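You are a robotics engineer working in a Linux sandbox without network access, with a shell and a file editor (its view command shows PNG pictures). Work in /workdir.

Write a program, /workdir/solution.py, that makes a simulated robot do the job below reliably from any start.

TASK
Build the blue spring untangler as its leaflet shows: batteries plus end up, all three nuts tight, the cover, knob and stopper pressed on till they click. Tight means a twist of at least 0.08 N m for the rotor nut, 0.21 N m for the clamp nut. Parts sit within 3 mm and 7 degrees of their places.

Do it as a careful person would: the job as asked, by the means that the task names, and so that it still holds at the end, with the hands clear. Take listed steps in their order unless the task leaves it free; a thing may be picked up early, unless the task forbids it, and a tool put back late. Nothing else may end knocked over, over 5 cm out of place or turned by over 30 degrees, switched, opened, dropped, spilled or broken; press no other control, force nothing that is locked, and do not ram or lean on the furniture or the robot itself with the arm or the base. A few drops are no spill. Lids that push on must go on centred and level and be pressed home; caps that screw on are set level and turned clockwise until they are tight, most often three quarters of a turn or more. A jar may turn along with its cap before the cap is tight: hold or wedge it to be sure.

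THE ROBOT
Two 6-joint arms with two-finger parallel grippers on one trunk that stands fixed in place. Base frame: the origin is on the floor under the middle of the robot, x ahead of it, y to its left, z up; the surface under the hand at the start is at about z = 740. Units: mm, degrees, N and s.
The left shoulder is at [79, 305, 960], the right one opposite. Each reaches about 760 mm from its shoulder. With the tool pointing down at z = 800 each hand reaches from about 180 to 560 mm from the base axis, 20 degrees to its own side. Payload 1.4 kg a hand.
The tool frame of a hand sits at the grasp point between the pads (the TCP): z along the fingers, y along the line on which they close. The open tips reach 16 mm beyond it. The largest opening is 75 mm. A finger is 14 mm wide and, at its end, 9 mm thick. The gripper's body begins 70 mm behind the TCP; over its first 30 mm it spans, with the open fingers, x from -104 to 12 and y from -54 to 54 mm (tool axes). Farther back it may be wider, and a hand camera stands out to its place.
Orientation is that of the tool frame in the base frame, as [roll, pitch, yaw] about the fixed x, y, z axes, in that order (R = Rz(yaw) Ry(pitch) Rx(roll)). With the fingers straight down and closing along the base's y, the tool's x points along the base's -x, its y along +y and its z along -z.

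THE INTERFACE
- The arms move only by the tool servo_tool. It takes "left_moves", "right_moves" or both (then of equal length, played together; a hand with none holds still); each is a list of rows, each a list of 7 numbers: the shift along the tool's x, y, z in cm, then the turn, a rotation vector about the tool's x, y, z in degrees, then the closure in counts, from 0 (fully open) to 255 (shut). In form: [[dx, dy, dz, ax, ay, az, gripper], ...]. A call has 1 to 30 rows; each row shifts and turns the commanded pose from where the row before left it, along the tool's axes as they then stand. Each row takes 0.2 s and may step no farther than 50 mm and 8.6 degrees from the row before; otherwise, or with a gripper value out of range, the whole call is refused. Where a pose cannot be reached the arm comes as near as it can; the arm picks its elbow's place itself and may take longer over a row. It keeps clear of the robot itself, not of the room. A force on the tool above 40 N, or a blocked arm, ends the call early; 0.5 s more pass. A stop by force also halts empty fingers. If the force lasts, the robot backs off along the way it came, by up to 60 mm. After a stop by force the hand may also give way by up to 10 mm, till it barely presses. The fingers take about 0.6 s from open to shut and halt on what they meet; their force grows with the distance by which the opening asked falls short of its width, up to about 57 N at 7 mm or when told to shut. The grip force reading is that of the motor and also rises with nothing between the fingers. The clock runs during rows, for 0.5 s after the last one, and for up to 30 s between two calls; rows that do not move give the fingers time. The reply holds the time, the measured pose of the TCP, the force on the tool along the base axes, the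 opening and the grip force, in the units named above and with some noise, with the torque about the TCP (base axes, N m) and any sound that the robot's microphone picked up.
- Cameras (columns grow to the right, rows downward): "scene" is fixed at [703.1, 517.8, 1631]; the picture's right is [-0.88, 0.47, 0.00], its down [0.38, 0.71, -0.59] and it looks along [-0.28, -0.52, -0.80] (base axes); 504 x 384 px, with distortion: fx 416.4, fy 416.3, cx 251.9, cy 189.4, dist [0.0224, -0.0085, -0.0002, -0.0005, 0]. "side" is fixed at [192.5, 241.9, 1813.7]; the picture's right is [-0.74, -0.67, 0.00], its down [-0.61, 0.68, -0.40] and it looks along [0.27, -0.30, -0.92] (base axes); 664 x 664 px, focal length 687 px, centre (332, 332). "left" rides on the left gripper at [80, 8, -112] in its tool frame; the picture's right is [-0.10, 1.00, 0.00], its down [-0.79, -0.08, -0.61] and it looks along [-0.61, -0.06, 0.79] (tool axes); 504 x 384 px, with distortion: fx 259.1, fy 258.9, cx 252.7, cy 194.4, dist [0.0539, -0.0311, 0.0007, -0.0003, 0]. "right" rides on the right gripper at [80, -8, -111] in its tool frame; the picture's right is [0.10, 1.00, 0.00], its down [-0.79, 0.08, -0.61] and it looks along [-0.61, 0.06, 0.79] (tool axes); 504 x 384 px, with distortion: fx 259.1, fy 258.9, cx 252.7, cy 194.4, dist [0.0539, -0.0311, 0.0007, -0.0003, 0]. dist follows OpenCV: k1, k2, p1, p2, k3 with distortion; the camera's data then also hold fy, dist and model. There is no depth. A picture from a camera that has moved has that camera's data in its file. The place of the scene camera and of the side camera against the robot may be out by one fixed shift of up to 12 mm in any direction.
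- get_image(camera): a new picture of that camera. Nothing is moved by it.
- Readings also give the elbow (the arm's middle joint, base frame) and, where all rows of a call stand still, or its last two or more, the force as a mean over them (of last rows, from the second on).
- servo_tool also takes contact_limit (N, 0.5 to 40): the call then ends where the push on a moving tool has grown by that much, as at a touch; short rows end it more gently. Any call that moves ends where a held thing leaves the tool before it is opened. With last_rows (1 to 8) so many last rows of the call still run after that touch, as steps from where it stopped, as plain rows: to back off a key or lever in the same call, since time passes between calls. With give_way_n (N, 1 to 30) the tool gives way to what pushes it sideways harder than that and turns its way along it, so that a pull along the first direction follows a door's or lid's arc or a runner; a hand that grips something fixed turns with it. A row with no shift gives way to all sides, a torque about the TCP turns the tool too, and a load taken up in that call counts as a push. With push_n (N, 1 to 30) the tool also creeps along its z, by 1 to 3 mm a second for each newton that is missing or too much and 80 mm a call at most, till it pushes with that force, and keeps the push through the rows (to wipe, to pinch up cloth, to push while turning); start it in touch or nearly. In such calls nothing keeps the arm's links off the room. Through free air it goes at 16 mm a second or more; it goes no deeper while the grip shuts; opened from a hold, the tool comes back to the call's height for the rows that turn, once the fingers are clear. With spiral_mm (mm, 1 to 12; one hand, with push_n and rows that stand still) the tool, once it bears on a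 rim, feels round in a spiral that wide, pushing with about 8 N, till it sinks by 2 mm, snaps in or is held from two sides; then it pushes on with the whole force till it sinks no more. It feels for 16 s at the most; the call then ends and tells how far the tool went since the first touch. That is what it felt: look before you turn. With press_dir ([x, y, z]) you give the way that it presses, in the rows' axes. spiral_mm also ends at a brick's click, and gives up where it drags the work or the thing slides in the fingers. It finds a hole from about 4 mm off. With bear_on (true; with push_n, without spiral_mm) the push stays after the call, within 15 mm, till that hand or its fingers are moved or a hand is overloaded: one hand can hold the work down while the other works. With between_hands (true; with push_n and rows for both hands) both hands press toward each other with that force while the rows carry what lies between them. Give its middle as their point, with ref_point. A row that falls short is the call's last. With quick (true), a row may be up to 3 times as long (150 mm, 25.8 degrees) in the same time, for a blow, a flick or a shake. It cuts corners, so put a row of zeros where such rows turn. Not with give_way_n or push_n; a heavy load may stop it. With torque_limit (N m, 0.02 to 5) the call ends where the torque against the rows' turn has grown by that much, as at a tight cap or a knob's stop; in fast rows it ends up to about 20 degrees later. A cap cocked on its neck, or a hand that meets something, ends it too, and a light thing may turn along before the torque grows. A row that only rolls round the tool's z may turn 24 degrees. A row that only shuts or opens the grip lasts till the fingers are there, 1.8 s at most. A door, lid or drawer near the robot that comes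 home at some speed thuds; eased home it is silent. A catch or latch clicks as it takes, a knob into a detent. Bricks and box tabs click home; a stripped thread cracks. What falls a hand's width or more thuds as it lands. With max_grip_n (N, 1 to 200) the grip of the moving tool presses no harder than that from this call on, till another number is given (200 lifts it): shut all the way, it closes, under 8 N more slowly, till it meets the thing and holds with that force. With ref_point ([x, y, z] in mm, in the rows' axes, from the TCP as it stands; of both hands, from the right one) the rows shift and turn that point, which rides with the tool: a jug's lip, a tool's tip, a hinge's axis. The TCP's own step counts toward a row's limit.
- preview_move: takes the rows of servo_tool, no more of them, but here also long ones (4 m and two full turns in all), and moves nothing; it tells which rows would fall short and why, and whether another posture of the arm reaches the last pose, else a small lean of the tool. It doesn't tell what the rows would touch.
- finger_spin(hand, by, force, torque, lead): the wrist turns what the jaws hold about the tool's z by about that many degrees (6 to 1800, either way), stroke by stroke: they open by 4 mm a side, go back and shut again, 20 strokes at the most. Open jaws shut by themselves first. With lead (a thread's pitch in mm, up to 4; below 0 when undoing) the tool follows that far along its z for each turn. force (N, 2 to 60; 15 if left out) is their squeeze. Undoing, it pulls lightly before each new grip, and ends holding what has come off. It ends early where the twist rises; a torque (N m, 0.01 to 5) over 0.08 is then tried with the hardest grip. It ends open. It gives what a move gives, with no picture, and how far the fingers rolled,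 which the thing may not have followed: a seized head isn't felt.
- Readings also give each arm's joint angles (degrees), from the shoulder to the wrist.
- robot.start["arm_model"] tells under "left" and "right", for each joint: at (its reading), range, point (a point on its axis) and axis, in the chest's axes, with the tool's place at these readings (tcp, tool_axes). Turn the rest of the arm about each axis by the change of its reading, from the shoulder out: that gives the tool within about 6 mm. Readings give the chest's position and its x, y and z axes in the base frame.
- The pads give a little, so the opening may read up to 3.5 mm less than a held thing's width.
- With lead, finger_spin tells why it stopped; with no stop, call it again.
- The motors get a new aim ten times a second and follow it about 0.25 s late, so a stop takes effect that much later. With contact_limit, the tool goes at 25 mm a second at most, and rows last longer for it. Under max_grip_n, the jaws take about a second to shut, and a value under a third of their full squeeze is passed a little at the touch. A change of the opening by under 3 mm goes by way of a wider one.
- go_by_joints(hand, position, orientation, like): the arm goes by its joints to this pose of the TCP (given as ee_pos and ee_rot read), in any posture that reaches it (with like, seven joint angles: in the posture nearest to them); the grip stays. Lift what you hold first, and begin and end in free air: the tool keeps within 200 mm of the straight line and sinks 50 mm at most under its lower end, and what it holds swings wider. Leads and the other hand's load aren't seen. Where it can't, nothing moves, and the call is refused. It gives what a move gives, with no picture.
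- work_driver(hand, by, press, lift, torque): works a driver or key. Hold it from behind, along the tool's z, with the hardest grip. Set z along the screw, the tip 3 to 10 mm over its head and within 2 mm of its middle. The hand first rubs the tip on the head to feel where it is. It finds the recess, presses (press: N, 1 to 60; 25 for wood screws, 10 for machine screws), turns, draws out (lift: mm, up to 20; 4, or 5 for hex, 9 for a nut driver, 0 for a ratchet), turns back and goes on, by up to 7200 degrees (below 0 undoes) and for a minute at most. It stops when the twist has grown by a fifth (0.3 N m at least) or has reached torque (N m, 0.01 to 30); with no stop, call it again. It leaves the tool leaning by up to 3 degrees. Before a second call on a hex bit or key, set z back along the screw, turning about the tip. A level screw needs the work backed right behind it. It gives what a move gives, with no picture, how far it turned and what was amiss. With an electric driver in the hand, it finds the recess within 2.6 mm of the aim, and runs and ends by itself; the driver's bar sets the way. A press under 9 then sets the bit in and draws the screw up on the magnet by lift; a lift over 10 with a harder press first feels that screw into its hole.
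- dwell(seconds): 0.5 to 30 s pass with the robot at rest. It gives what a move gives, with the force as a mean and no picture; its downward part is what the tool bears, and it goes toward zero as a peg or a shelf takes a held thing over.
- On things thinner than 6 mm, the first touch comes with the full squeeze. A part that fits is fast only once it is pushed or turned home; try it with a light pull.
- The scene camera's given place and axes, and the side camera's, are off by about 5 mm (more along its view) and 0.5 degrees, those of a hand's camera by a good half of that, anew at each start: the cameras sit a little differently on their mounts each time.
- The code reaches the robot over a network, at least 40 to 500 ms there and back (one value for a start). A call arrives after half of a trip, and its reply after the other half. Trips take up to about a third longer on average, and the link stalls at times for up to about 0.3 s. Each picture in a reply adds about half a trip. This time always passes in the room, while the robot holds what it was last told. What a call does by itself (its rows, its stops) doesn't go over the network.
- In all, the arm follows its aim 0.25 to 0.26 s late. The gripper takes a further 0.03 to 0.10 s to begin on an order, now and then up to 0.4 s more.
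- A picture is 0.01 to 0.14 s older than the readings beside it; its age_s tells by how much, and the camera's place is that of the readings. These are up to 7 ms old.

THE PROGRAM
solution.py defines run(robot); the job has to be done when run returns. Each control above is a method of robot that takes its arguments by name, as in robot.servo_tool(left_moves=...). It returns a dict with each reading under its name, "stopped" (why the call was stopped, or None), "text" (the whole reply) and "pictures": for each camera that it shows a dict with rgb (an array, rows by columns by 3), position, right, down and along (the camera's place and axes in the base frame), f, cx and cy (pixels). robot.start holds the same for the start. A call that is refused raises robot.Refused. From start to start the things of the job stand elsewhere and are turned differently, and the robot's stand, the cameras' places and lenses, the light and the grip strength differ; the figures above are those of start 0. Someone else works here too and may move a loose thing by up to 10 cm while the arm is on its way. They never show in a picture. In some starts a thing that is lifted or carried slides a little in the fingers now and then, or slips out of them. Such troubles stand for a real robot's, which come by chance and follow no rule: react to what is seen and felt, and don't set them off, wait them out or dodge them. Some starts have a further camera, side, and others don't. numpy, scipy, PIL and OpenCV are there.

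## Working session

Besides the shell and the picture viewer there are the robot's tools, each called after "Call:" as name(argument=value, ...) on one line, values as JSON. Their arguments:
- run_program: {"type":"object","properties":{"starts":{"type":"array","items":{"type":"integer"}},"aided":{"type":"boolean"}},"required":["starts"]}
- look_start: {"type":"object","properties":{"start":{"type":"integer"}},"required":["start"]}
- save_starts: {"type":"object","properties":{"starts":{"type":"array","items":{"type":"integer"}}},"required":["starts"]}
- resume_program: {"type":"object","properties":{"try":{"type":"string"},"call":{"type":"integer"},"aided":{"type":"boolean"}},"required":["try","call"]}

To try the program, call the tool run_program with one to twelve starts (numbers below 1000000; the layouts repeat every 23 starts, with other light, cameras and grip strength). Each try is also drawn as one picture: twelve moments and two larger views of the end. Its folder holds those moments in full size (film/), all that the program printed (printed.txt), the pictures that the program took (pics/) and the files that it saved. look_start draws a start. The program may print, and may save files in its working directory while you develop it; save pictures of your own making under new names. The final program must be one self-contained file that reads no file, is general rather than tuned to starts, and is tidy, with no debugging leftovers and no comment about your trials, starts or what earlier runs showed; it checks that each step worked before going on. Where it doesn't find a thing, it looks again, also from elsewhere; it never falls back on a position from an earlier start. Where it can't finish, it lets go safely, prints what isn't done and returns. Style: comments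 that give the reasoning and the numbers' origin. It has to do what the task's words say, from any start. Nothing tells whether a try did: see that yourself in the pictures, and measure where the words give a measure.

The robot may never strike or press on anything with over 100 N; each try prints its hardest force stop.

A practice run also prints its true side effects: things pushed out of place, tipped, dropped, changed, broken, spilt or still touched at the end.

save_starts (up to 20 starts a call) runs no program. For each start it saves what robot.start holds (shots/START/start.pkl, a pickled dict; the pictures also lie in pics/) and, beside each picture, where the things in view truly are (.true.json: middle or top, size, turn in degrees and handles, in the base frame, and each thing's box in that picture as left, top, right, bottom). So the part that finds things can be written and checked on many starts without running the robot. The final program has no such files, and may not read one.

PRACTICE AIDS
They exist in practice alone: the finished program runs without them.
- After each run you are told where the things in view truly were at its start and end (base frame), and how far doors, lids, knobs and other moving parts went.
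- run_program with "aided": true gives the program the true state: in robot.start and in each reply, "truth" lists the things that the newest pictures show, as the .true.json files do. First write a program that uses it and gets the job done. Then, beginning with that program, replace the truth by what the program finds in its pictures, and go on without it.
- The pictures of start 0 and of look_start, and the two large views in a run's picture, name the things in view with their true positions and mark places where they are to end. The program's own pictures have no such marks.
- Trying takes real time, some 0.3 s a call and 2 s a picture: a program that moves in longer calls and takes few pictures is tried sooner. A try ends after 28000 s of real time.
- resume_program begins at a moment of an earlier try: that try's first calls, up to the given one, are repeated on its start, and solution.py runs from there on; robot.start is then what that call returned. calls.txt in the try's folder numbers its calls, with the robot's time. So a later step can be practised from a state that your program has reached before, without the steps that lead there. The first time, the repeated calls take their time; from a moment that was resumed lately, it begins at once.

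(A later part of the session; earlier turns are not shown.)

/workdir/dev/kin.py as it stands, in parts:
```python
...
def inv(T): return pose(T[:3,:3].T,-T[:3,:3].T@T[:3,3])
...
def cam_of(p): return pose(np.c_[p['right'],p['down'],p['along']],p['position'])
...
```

Call:
run_program(starts=[18,5,14,10], aided=true)

```text
start 18: the program ran to its end; ended at 107 s after 108 calls; force stops 0; side effects: none; picture: runs/006_start18/film.png
truly, at the start (base frame, mm): battery cell middle [428.0, 136.0, 765.0], turned -47.0 degrees; beater peg middle [572.0, -396.0, 756.0], turned -56.0 degrees; battery cell middle [546.0, 144.0, 765.0], turned -35.0 degrees; beater peg middle [298.0, -267.0, 756.0], turned 21.0 degrees; spacer ring middle [483.0, 69.0, 745.0], turned -33.0 degrees; beater rotor middle [370.0, 23.0, 748.0], turned -177.0 degrees; untangler drum middle [583.0, -481.0, 770.0], turned -34.0 degrees; outlet chute middle [460.0, -447.0, 754.0], turned -45.0 degrees; spring cup middle [313.0, 132.0, 759.0], turned -59.0 degrees; drum plate middle [587.0, -276.0, 744.0], turned -16.0 degrees; feed hopper middle [505.0, -274.0, 761.0], turned 10.0 degrees; battery cover middle [574.0, 37.0, 754.0], turned -102.0 degrees; speed knob middle [368.0, -200.0, 749.0], turned -155.0 degrees; rotor nut middle [378.0, -123.0, 749.0], turned 79.0 degrees; clamp nut middle [616.0, -176.0, 748.0], turned -115.0 degrees; clamp nut middle [312.0, -48.0, 748.0], turned -52.0 degrees
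truly, at the end (base frame, mm): battery cell middle [428.0, 136.0, 765.0], turned -47.0 degrees; beater peg middle [572.0, -396.0, 756.0], turned -56.0 degrees; battery cell middle [546.0, 144.0, 765.0], turned -35.0 degrees; beater peg middle [298.0, -267.0, 756.0], turned 21.0 degrees; spacer ring middle [483.0, 69.0, 745.0], turned -33.0 degrees; beater rotor middle [370.0, 23.0, 748.0], turned -177.0 degrees; untangler drum middle [583.0, -481.0, 770.0], turned -34.0 degrees; outlet chute middle [460.0, -447.0, 754.0], turned -45.0 degrees; spring cup middle [313.0, 132.0, 759.0], turned -59.0 degrees; drum plate middle [587.0, -276.0, 744.0], turned -16.0 degrees; feed hopper middle [505.0, -274.0, 761.0], turned 10.0 degrees; battery cover middle [574.0, 37.0, 754.0], turned -102.0 degrees; speed knob middle [368.0, -200.0, 749.0], turned -155.0 degrees; rotor nut middle [378.0, -123.0, 749.0], turned 79.0 degrees; clamp nut middle [616.0, -176.0, 748.0], turned -115.0 degrees; clamp nut middle [312.0, -48.0, 748.0], turned -52.0 degrees
wall 1797837777.033681
refused it found no way there; nothing moved
wall 153.2392795085907 41

start 5: the program ran to its end; ended at 93 s after 113 calls; force stops 0; side effects: none; picture: runs/006_start5/film.png
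truly, at the start (base frame, mm): battery cell middle [452.0, 262.0, 765.0], turned -110.0 degrees; beater peg middle [683.0, -276.0, 744.0], turned 147.0 degrees; battery cell middle [630.0, 332.0, 765.0], turned -33.0 degrees; beater peg middle [551.0, -245.0, 756.0], turned -118.0 degrees; spacer ring middle [707.0, 393.0, 745.0], turned 136.0 degrees; beater rotor middle [375.0, 277.0, 748.0], turned -179.0 degrees; untangler drum middle [511.0, -302.0, 770.0], turned -164.0 degrees; outlet chute middle [601.0, -143.0, 754.0], turned -119.0 degrees; spring cup middle [515.0, 313.0, 759.0], turned 118.0 degrees; drum plate middle [668.0, -235.0, 744.0], turned 146.0 degrees; feed hopper middle [515.0, -235.0, 757.0], turned -2.0 degrees; battery cover middle [624.0, 256.0, 754.0], turned -165.0 degrees; speed knob middle [403.0, 188.0, 749.0], turned -48.0 degrees; rotor nut middle [405.0, 105.0, 749.0], turned 147.0 degrees; clamp nut middle [347.0, 79.0, 748.0], turned 155.0 degrees; clamp nut middle [390.0, 14.0, 748.0], turned 20.0 degrees
truly, at the end (base frame, mm): battery cell middle [452.0, 262.0, 765.0], turned -110.0 degrees; beater peg middle [683.0, -276.0, 744.0], turned 147.0 degrees; battery cell middle [630.0, 332.0, 765.0], turned -33.0 degrees; beater peg middle [551.0, -245.0, 756.0], turned -118.0 degrees; spacer ring middle [707.0, 393.0, 745.0], turned 136.0 degrees; beater rotor middle [375.0, 277.0, 748.0], turned -179.0 degrees; untangler drum middle [505.0, -314.0, 770.0], turned 178.0 degrees; outlet chute middle [601.0, -143.0, 754.0], turned -119.0 degrees; spring cup middle [515.0, 313.0, 759.0], turned 118.0 degrees; drum plate middle [669.0, -236.0, 744.0], turned 146.0 degrees; feed hopper middle [515.0, -235.0, 757.0], turned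 -2.0 degrees; battery cover middle [624.0, 256.0, 754.0], turned -165.0 degrees; speed knob middle [403.0, 188.0, 749.0], turned -48.0 degrees; rotor nut middle [405.0, 105.0, 749.0], turned 147.0 degrees; clamp nut middle [347.0, 79.0, 748.0], turned 155.0 degrees; clamp nut middle [390.0, 14.0, 748.0], turned 20.0 degrees
wall 1797837777.0415292
wall 145.6914143562317 41

start 14: the program ran to its end; ended at 86 s after 103 calls; force stops 0; side effects: none; picture: runs/006_start14/film.png
truly, at the start (base frame, mm): battery cell middle [553.0, 495.0, 765.0], turned 95.0 degrees; beater peg middle [398.0, 232.0, 756.0], turned 32.0 degrees; battery cell middle [470.0, 553.0, 765.0], turned 37.0 degrees; beater peg middle [359.0, 194.0, 756.0], turned -29.0 degrees; spacer ring middle [624.0, 304.0, 745.0], turned 154.0 degrees; beater rotor middle [632.0, 619.0, 748.0], turned 172.0 degrees; untangler drum middle [595.0, 114.0, 770.0], turned -64.0 degrees; outlet chute middle [629.0, -16.0, 753.0], turned -30.0 degrees; spring cup middle [340.0, 449.0, 759.0], turned 22.0 degrees; drum plate middle [681.0, -37.0, 744.0], turned 24.0 degrees; feed hopper middle [296.0, 133.0, 761.0], turned -18.0 degrees; battery cover middle [441.0, 445.0, 754.0], turned -111.0 degrees; speed knob middle [317.0, 350.0, 749.0], turned -45.0 degrees; rotor nut middle [322.0, 269.0, 749.0], turned 128.0 degrees; clamp nut middle [549.0, 589.0, 748.0], turned 127.0 degrees; clamp nut middle [475.0, -65.0, 748.0], turned 166.0 degrees
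truly, at the end (base frame, mm): battery cell middle [553.0, 495.0, 765.0], turned 95.0 degrees; beater peg middle [398.0, 232.0, 756.0], turned 32.0 degrees; battery cell middle [470.0, 553.0, 765.0], turned 37.0 degrees; beater peg middle [359.0, 194.0, 756.0], turned -29.0 degrees; spacer ring middle [624.0, 304.0, 745.0], turned 154.0 degrees; beater rotor middle [632.0, 619.0, 748.0], turned 172.0 degrees; untangler drum middle [595.0, 114.0, 770.0], turned -64.0 degrees; outlet chute middle [629.0, -16.0, 753.0], turned -30.0 degrees; spring cup middle [357.0, 371.0, 759.0], turned 25.0 degrees; drum plate middle [681.0, -37.0, 744.0], turned 24.0 degrees; feed hopper middle [296.0, 133.0, 761.0], turned -18.0 degrees; battery cover middle [441.0, 445.0, 754.0], turned -111.0 degrees; speed knob middle [317.0, 350.0, 749.0], turned -45.0 degrees; rotor nut middle [322.0, 269.0, 749.0], turned 128.0 degrees; clamp nut middle [549.0, 589.0, 748.0], turned 127.0 degrees; clamp nut middle [475.0, -65.0, 748.0], turned 166.0 degrees
wall 1797837773.870546
refused it found no way there; nothing moved
wall 139.00443768501282 36

start 10: the program ran to its end; ended at 77 s after 105 calls; force stops 0; side effects: none; picture: runs/006_start10/film.png
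truly, at the start (base frame, mm): battery cell middle [558.0, 131.0, 765.0], turned -36.0 degrees; beater peg middle [614.0, -436.0, 756.0], turned -112.0 degrees; battery cell middle [593.0, 191.0, 765.0], turned -99.0 degrees; beater peg middle [464.0, -180.0, 756.0], turned 78.0 degrees; spacer ring middle [311.0, 218.0, 745.0], turned -64.0 degrees; beater rotor middle [412.0, 188.0, 748.0], turned -146.0 degrees; untangler drum middle [646.0, -326.0, 770.0], turned 51.0 degrees; outlet chute middle [458.0, -398.0, 754.0], turned -82.0 degrees; spring cup middle [403.0, 111.0, 759.0], turned -5.0 degrees; drum plate middle [570.0, -239.0, 744.0], turned 0.0 degrees; feed hopper middle [504.0, -205.0, 758.0], turned 62.0 degrees; battery cover middle [345.0, -31.0, 754.0], turned 32.0 degrees; speed knob middle [494.0, 176.0, 749.0], turned -125.0 degrees; rotor nut middle [354.0, -121.0, 749.0], turned -109.0 degrees; clamp nut middle [291.0, -217.0, 748.0], turned -137.0 degrees; clamp nut middle [350.0, 43.0, 748.0], turned -16.0 degrees
truly, at the end (base frame, mm): battery cell middle [558.0, 131.0, 765.0], turned -36.0 degrees; beater peg middle [614.0, -436.0, 756.0], turned -112.0 degrees; battery cell middle [593.0, 191.0, 765.0], turned -99.0 degrees; beater peg middle [464.0, -180.0, 756.0], turned 78.0 degrees; spacer ring middle [311.0, 218.0, 745.0], turned -64.0 degrees; beater rotor middle [412.0, 188.0, 748.0], turned -146.0 degrees; untangler drum middle [646.0, -326.0, 770.0], turned 51.0 degrees; outlet chute middle [458.0, -398.0, 754.0], turned -82.0 degrees; spring cup middle [403.0, 111.0, 759.0], turned -5.0 degrees; drum plate middle [570.0, -239.0, 744.0], turned 0.0 degrees; feed hopper middle [504.0, -205.0, 758.0], turned 62.0 degrees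; battery cover middle [345.0, -31.0, 754.0], turned 32.0 degrees; speed knob middle [494.0, 176.0, 749.0], turned -125.0 degrees; rotor nut middle [354.0, -121.0, 749.0], turned -109.0 degrees; clamp nut middle [291.0, -217.0, 748.0], turned -137.0 degrees; clamp nut middle [350.0, 43.0, 748.0], turned -16.0 degrees
wall 1797837776.7828877
refused it found no way there; nothing moved
refused it found no way there; nothing moved
refused it found no way there; nothing moved
refused it found no way there; nothing moved
refused it found no way there; nothing moved
wall 136.50000643730164 39
```

```bash
cd /workdir; tail -n 5 runs/00[6-9]*/printed.txt
```

```text
==> runs/006_start10/printed.txt <==
refused it found no way there; nothing moved
refused it found no way there; nothing moved
refused it found no way there; nothing moved
refused it found no way there; nothing moved
wall 136.50000643730164 39

==> runs/006_start14/printed.txt <==
wall 1797837773.870546
refused it found no way there; nothing moved
wall 139.00443768501282 36

==> runs/006_start18/printed.txt <==
wall 1797837777.033681
refused it found no way there; nothing moved
wall 153.2392795085907 41

==> runs/006_start5/printed.txt <==
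wall 1797837777.0415292
wall 145.6914143562317 41
```

```bash
cd /workdir; cat > t5.py <<'E'
import sys;sys.path.insert(0,'dev')
from kin import *
cr={}
for s in (18,14,10,5):
    st,LOG,FR=pickle.load(open(f'runs/006_start{s}/log.pkl','rb'))
    for i,(h,tag,r,p) in enumerate(LOG):
        if tag=='base': continue
        ts=[t for t in st['truth'] if t['name']==tag];C=inv(cam_of(p))
        cs=[C[:3,:3]@t['centre']+C[:3,3] for t in ts];c=min(cs,key=lambda c:np.linalg.norm(c))
        u,v=int(c[0]/c[2]*259+252),int(c[1]/c[2]*259+194)
        im=cv2.copyMakeBorder(p['rgb'],100,100,100,100,0)[v+40:v+160,u+40:u+160]
        im=cv2.resize(im,None,fx=2.5,fy=2.5,interpolation=cv2.INTER_CUBIC)[::-1,::-1,::-1].copy()
        im=(255*(im/255.)**.7).astype('uint8')
        cv2.putText(im,f'{s}:{i}',(5,20),0,.6,(0,255,255),1);cr.setdefault(tag,[]).append(im)
    print(s,sum(l[1]=='base' for l in LOG))
print({k:len(v) for k,v in cr.items()})
def sheet(names,f):
    rows=[]
    for n in names:
        l=cr[n];l=[l[int(i)] for i in np.linspace(0,len(l)-1,min(6,len(l)))];l+=[l[0]*0]*(6-len(l));rows.append(np.hstack(l))
    cv2.imwrite(f,np.vstack(rows))
sheet(['beater rotor','outlet chute','feed hopper','rotor nut','clamp nut','untangler drum'],'v/a.png')
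sheet(['spacer ring','speed knob','spring cup','drum plate','battery cover','beater peg'],'v/b.png')
E
python3 t5.py
```

```text
Traceback (most recent call last):
  File "/workdir/t5.py", line 12, in <module>
    im=cv2.resize(im,None,fx=2.5,fy=2.5,interpolation=cv2.INTER_CUBIC)[::-1,::-1,::-1].copy()
       ~~~~~~~~~~^^^^^^^^^^^^^^^^^^^^^^^^^^^^^^^^^^^^^^^^^^^^^^^^^^^^^
cv2.error: OpenCV(4.12.0) /io/opencv/modules/imgproc/src/resize.cpp:4208: error: (-215:Assertion failed) !ssize.empty() in function 'resize'
```

View /workdir/v/a.png

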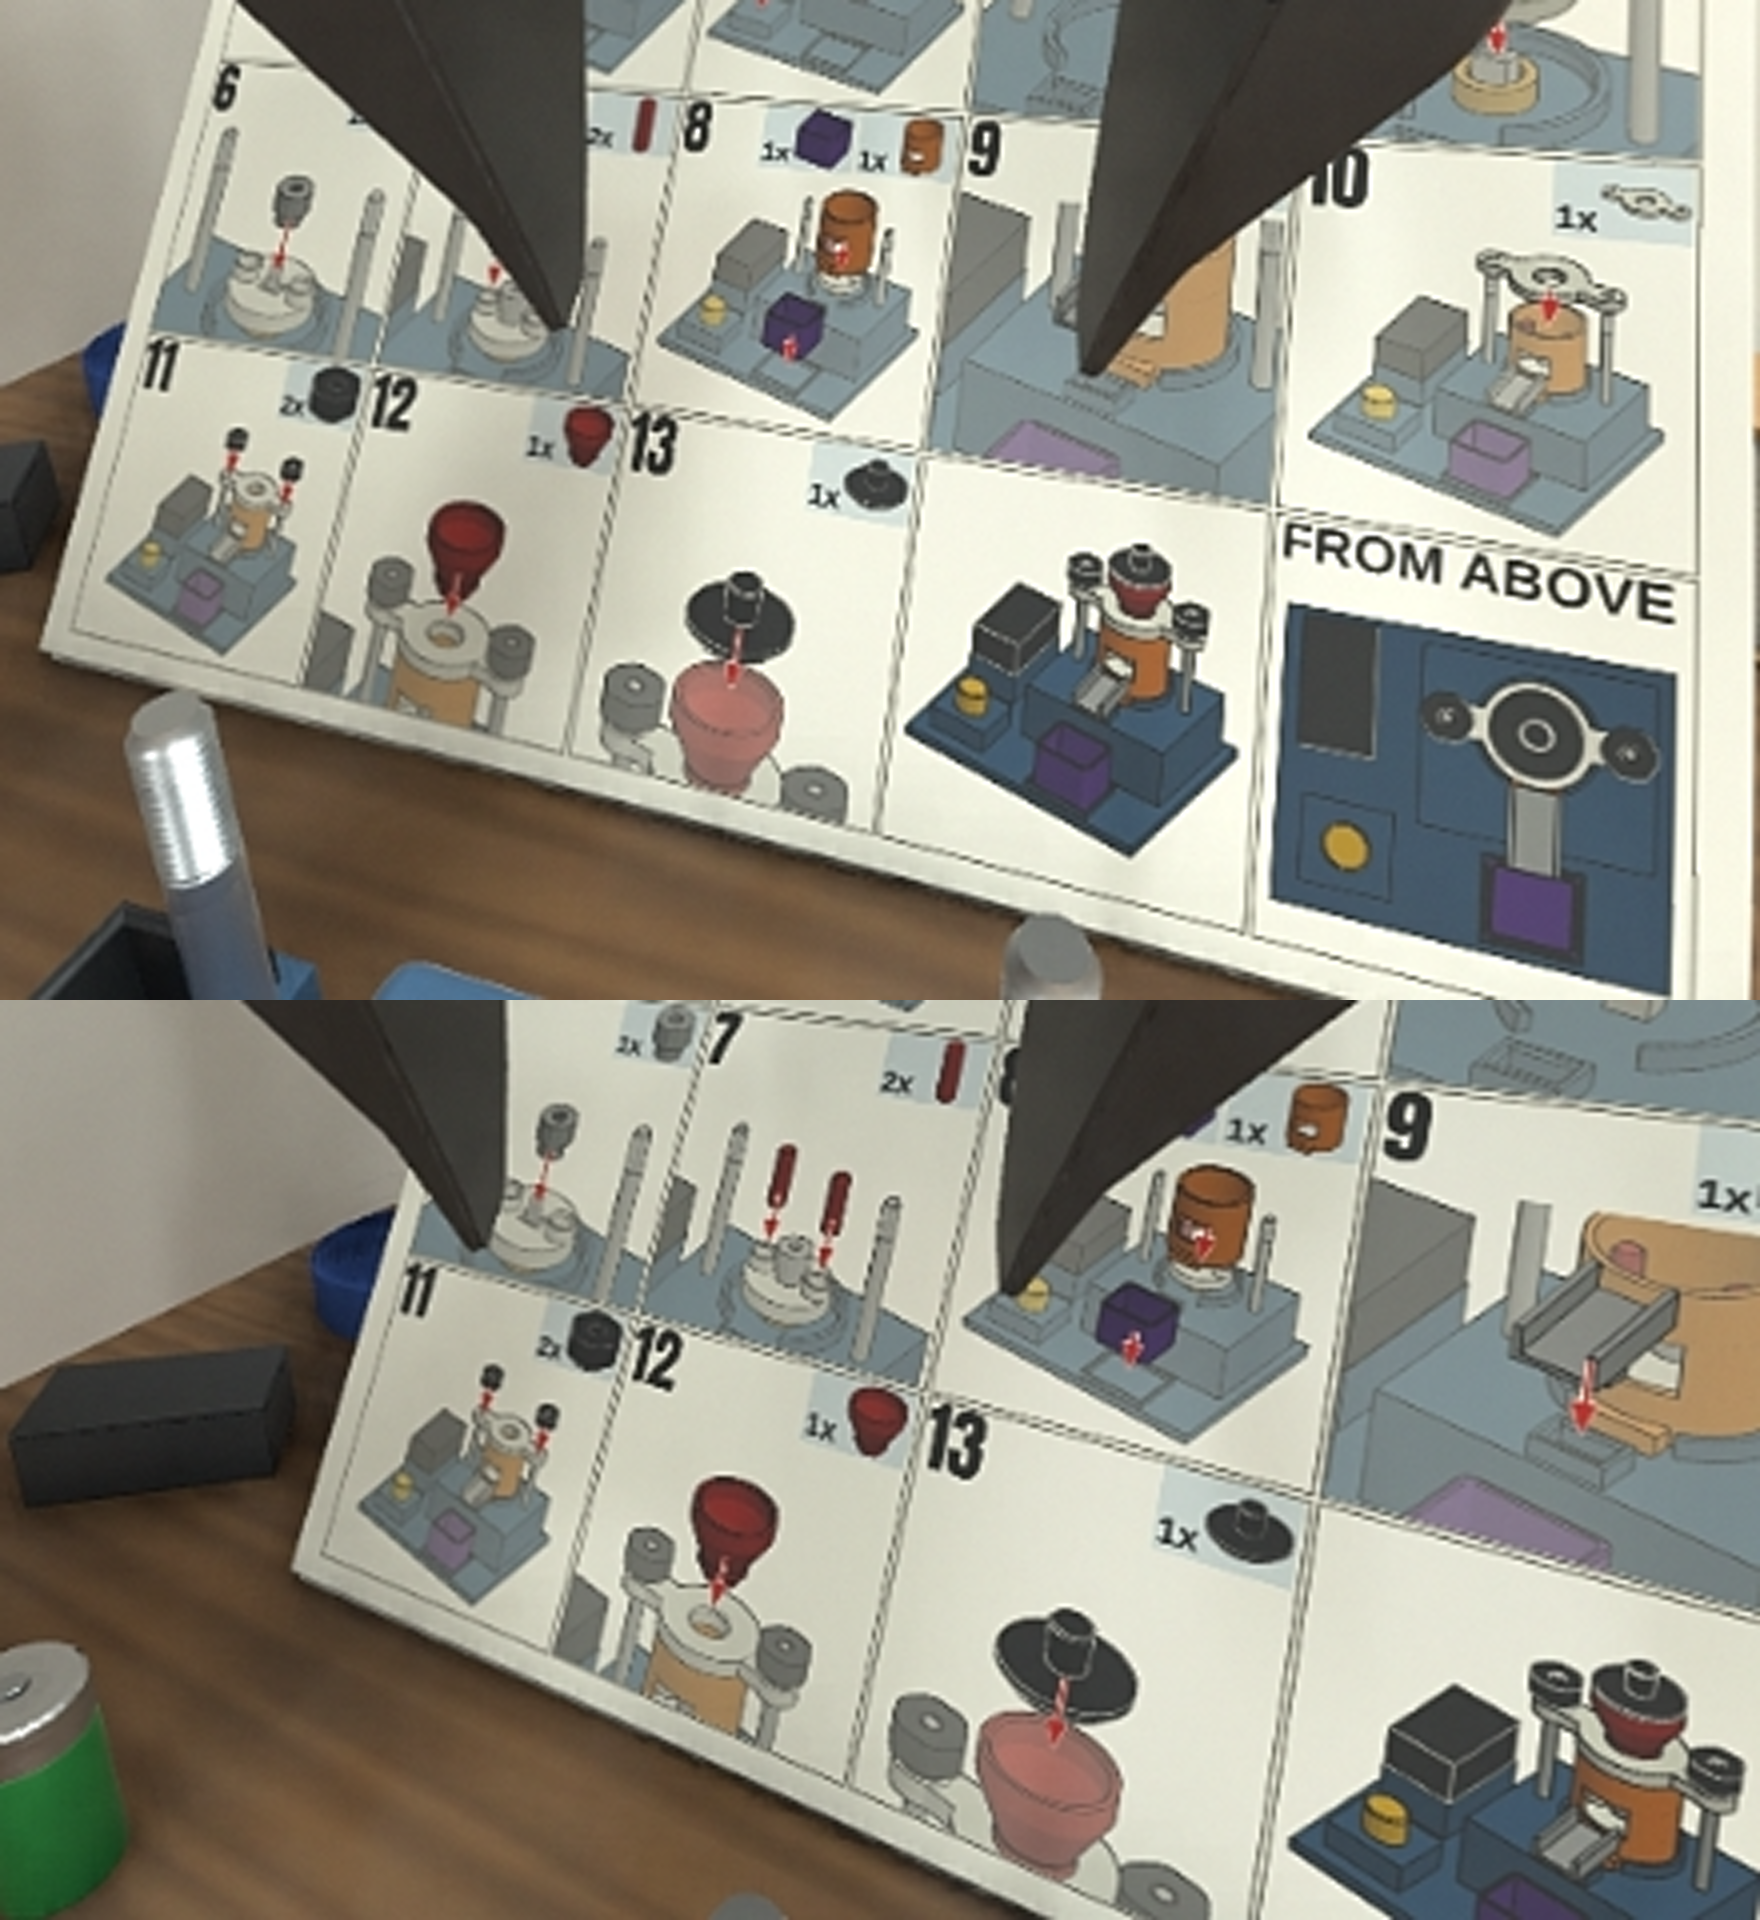

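View /workdir/v/b.png

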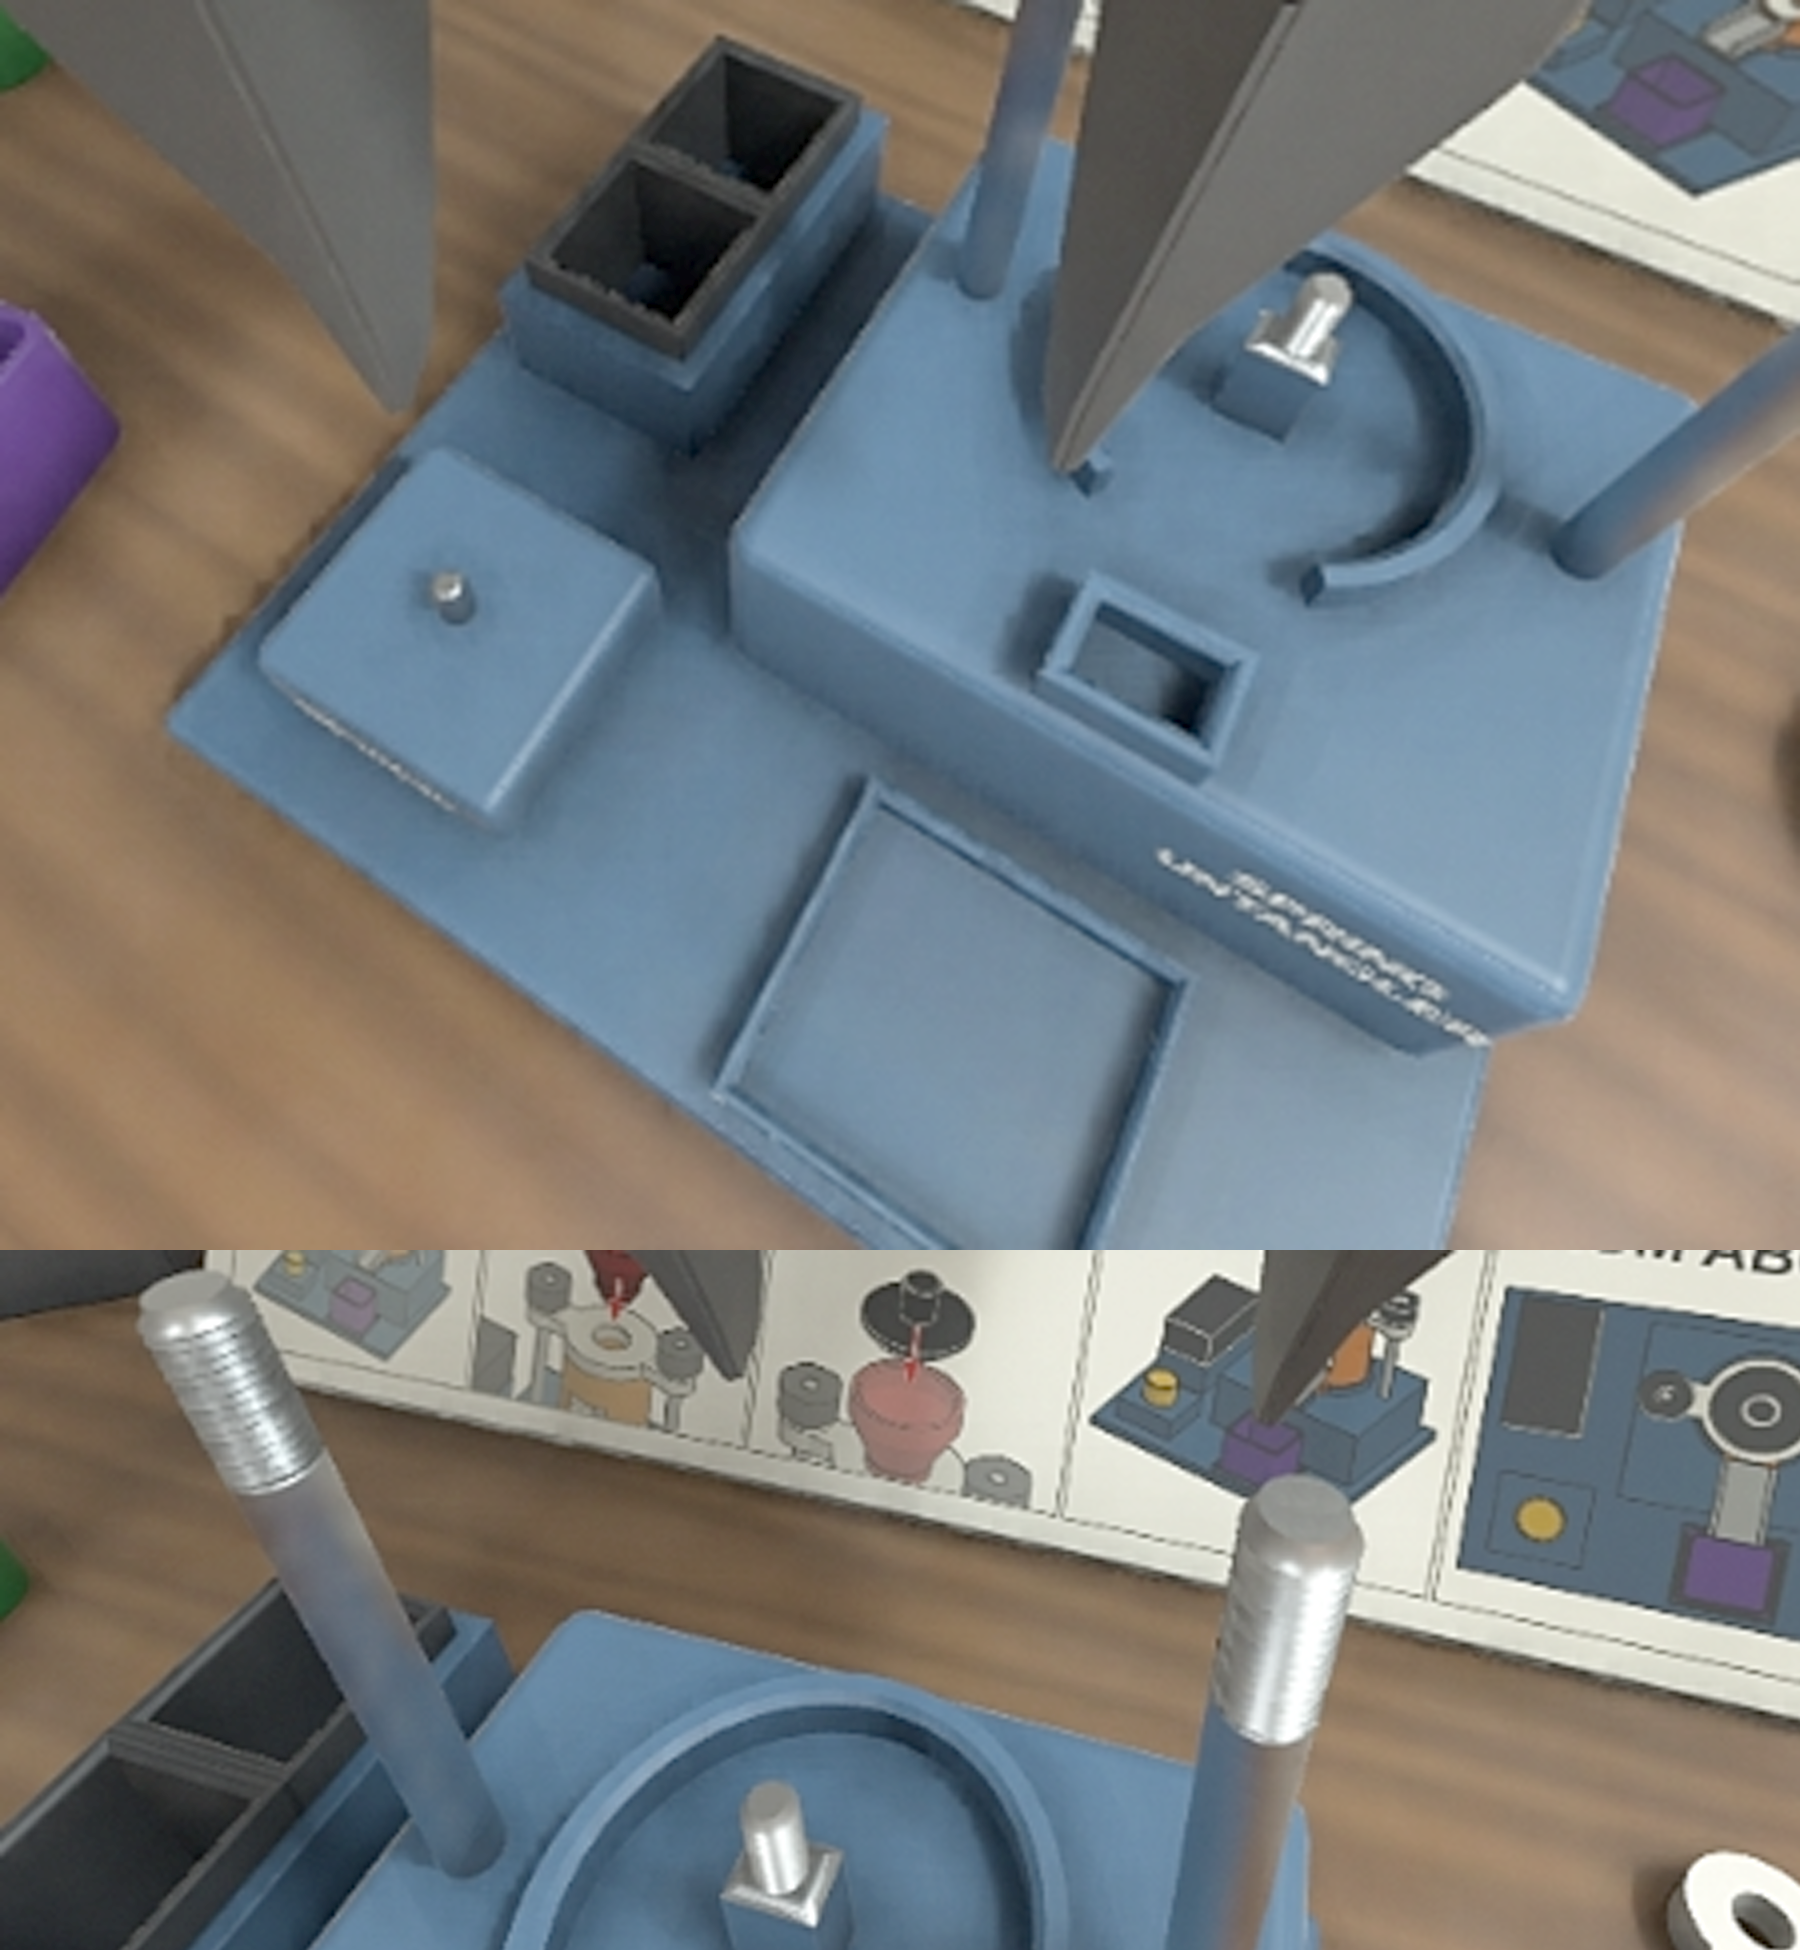

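```bash
cd /workdir; sed -i 's/c=min(cs,key=lambda c:np.linalg.norm(c))/c=max(cs,key=lambda c:unit(c)@[0,-.29,.95])/' t5.py; python3 t5.py && echo ok
```

```text
18 16
14 15
10 14
5 11
{'battery cell': 15, 'spacer ring': 4, 'beater rotor': 7, 'spring cup': 8, 'battery cover': 5, 'beater peg': 14, 'untangler drum': 7, 'outlet chute': 7, 'speed knob': 8, 'rotor nut': 8, 'clamp nut': 12, 'feed hopper': 4, 'drum plate': 2}
ok
```

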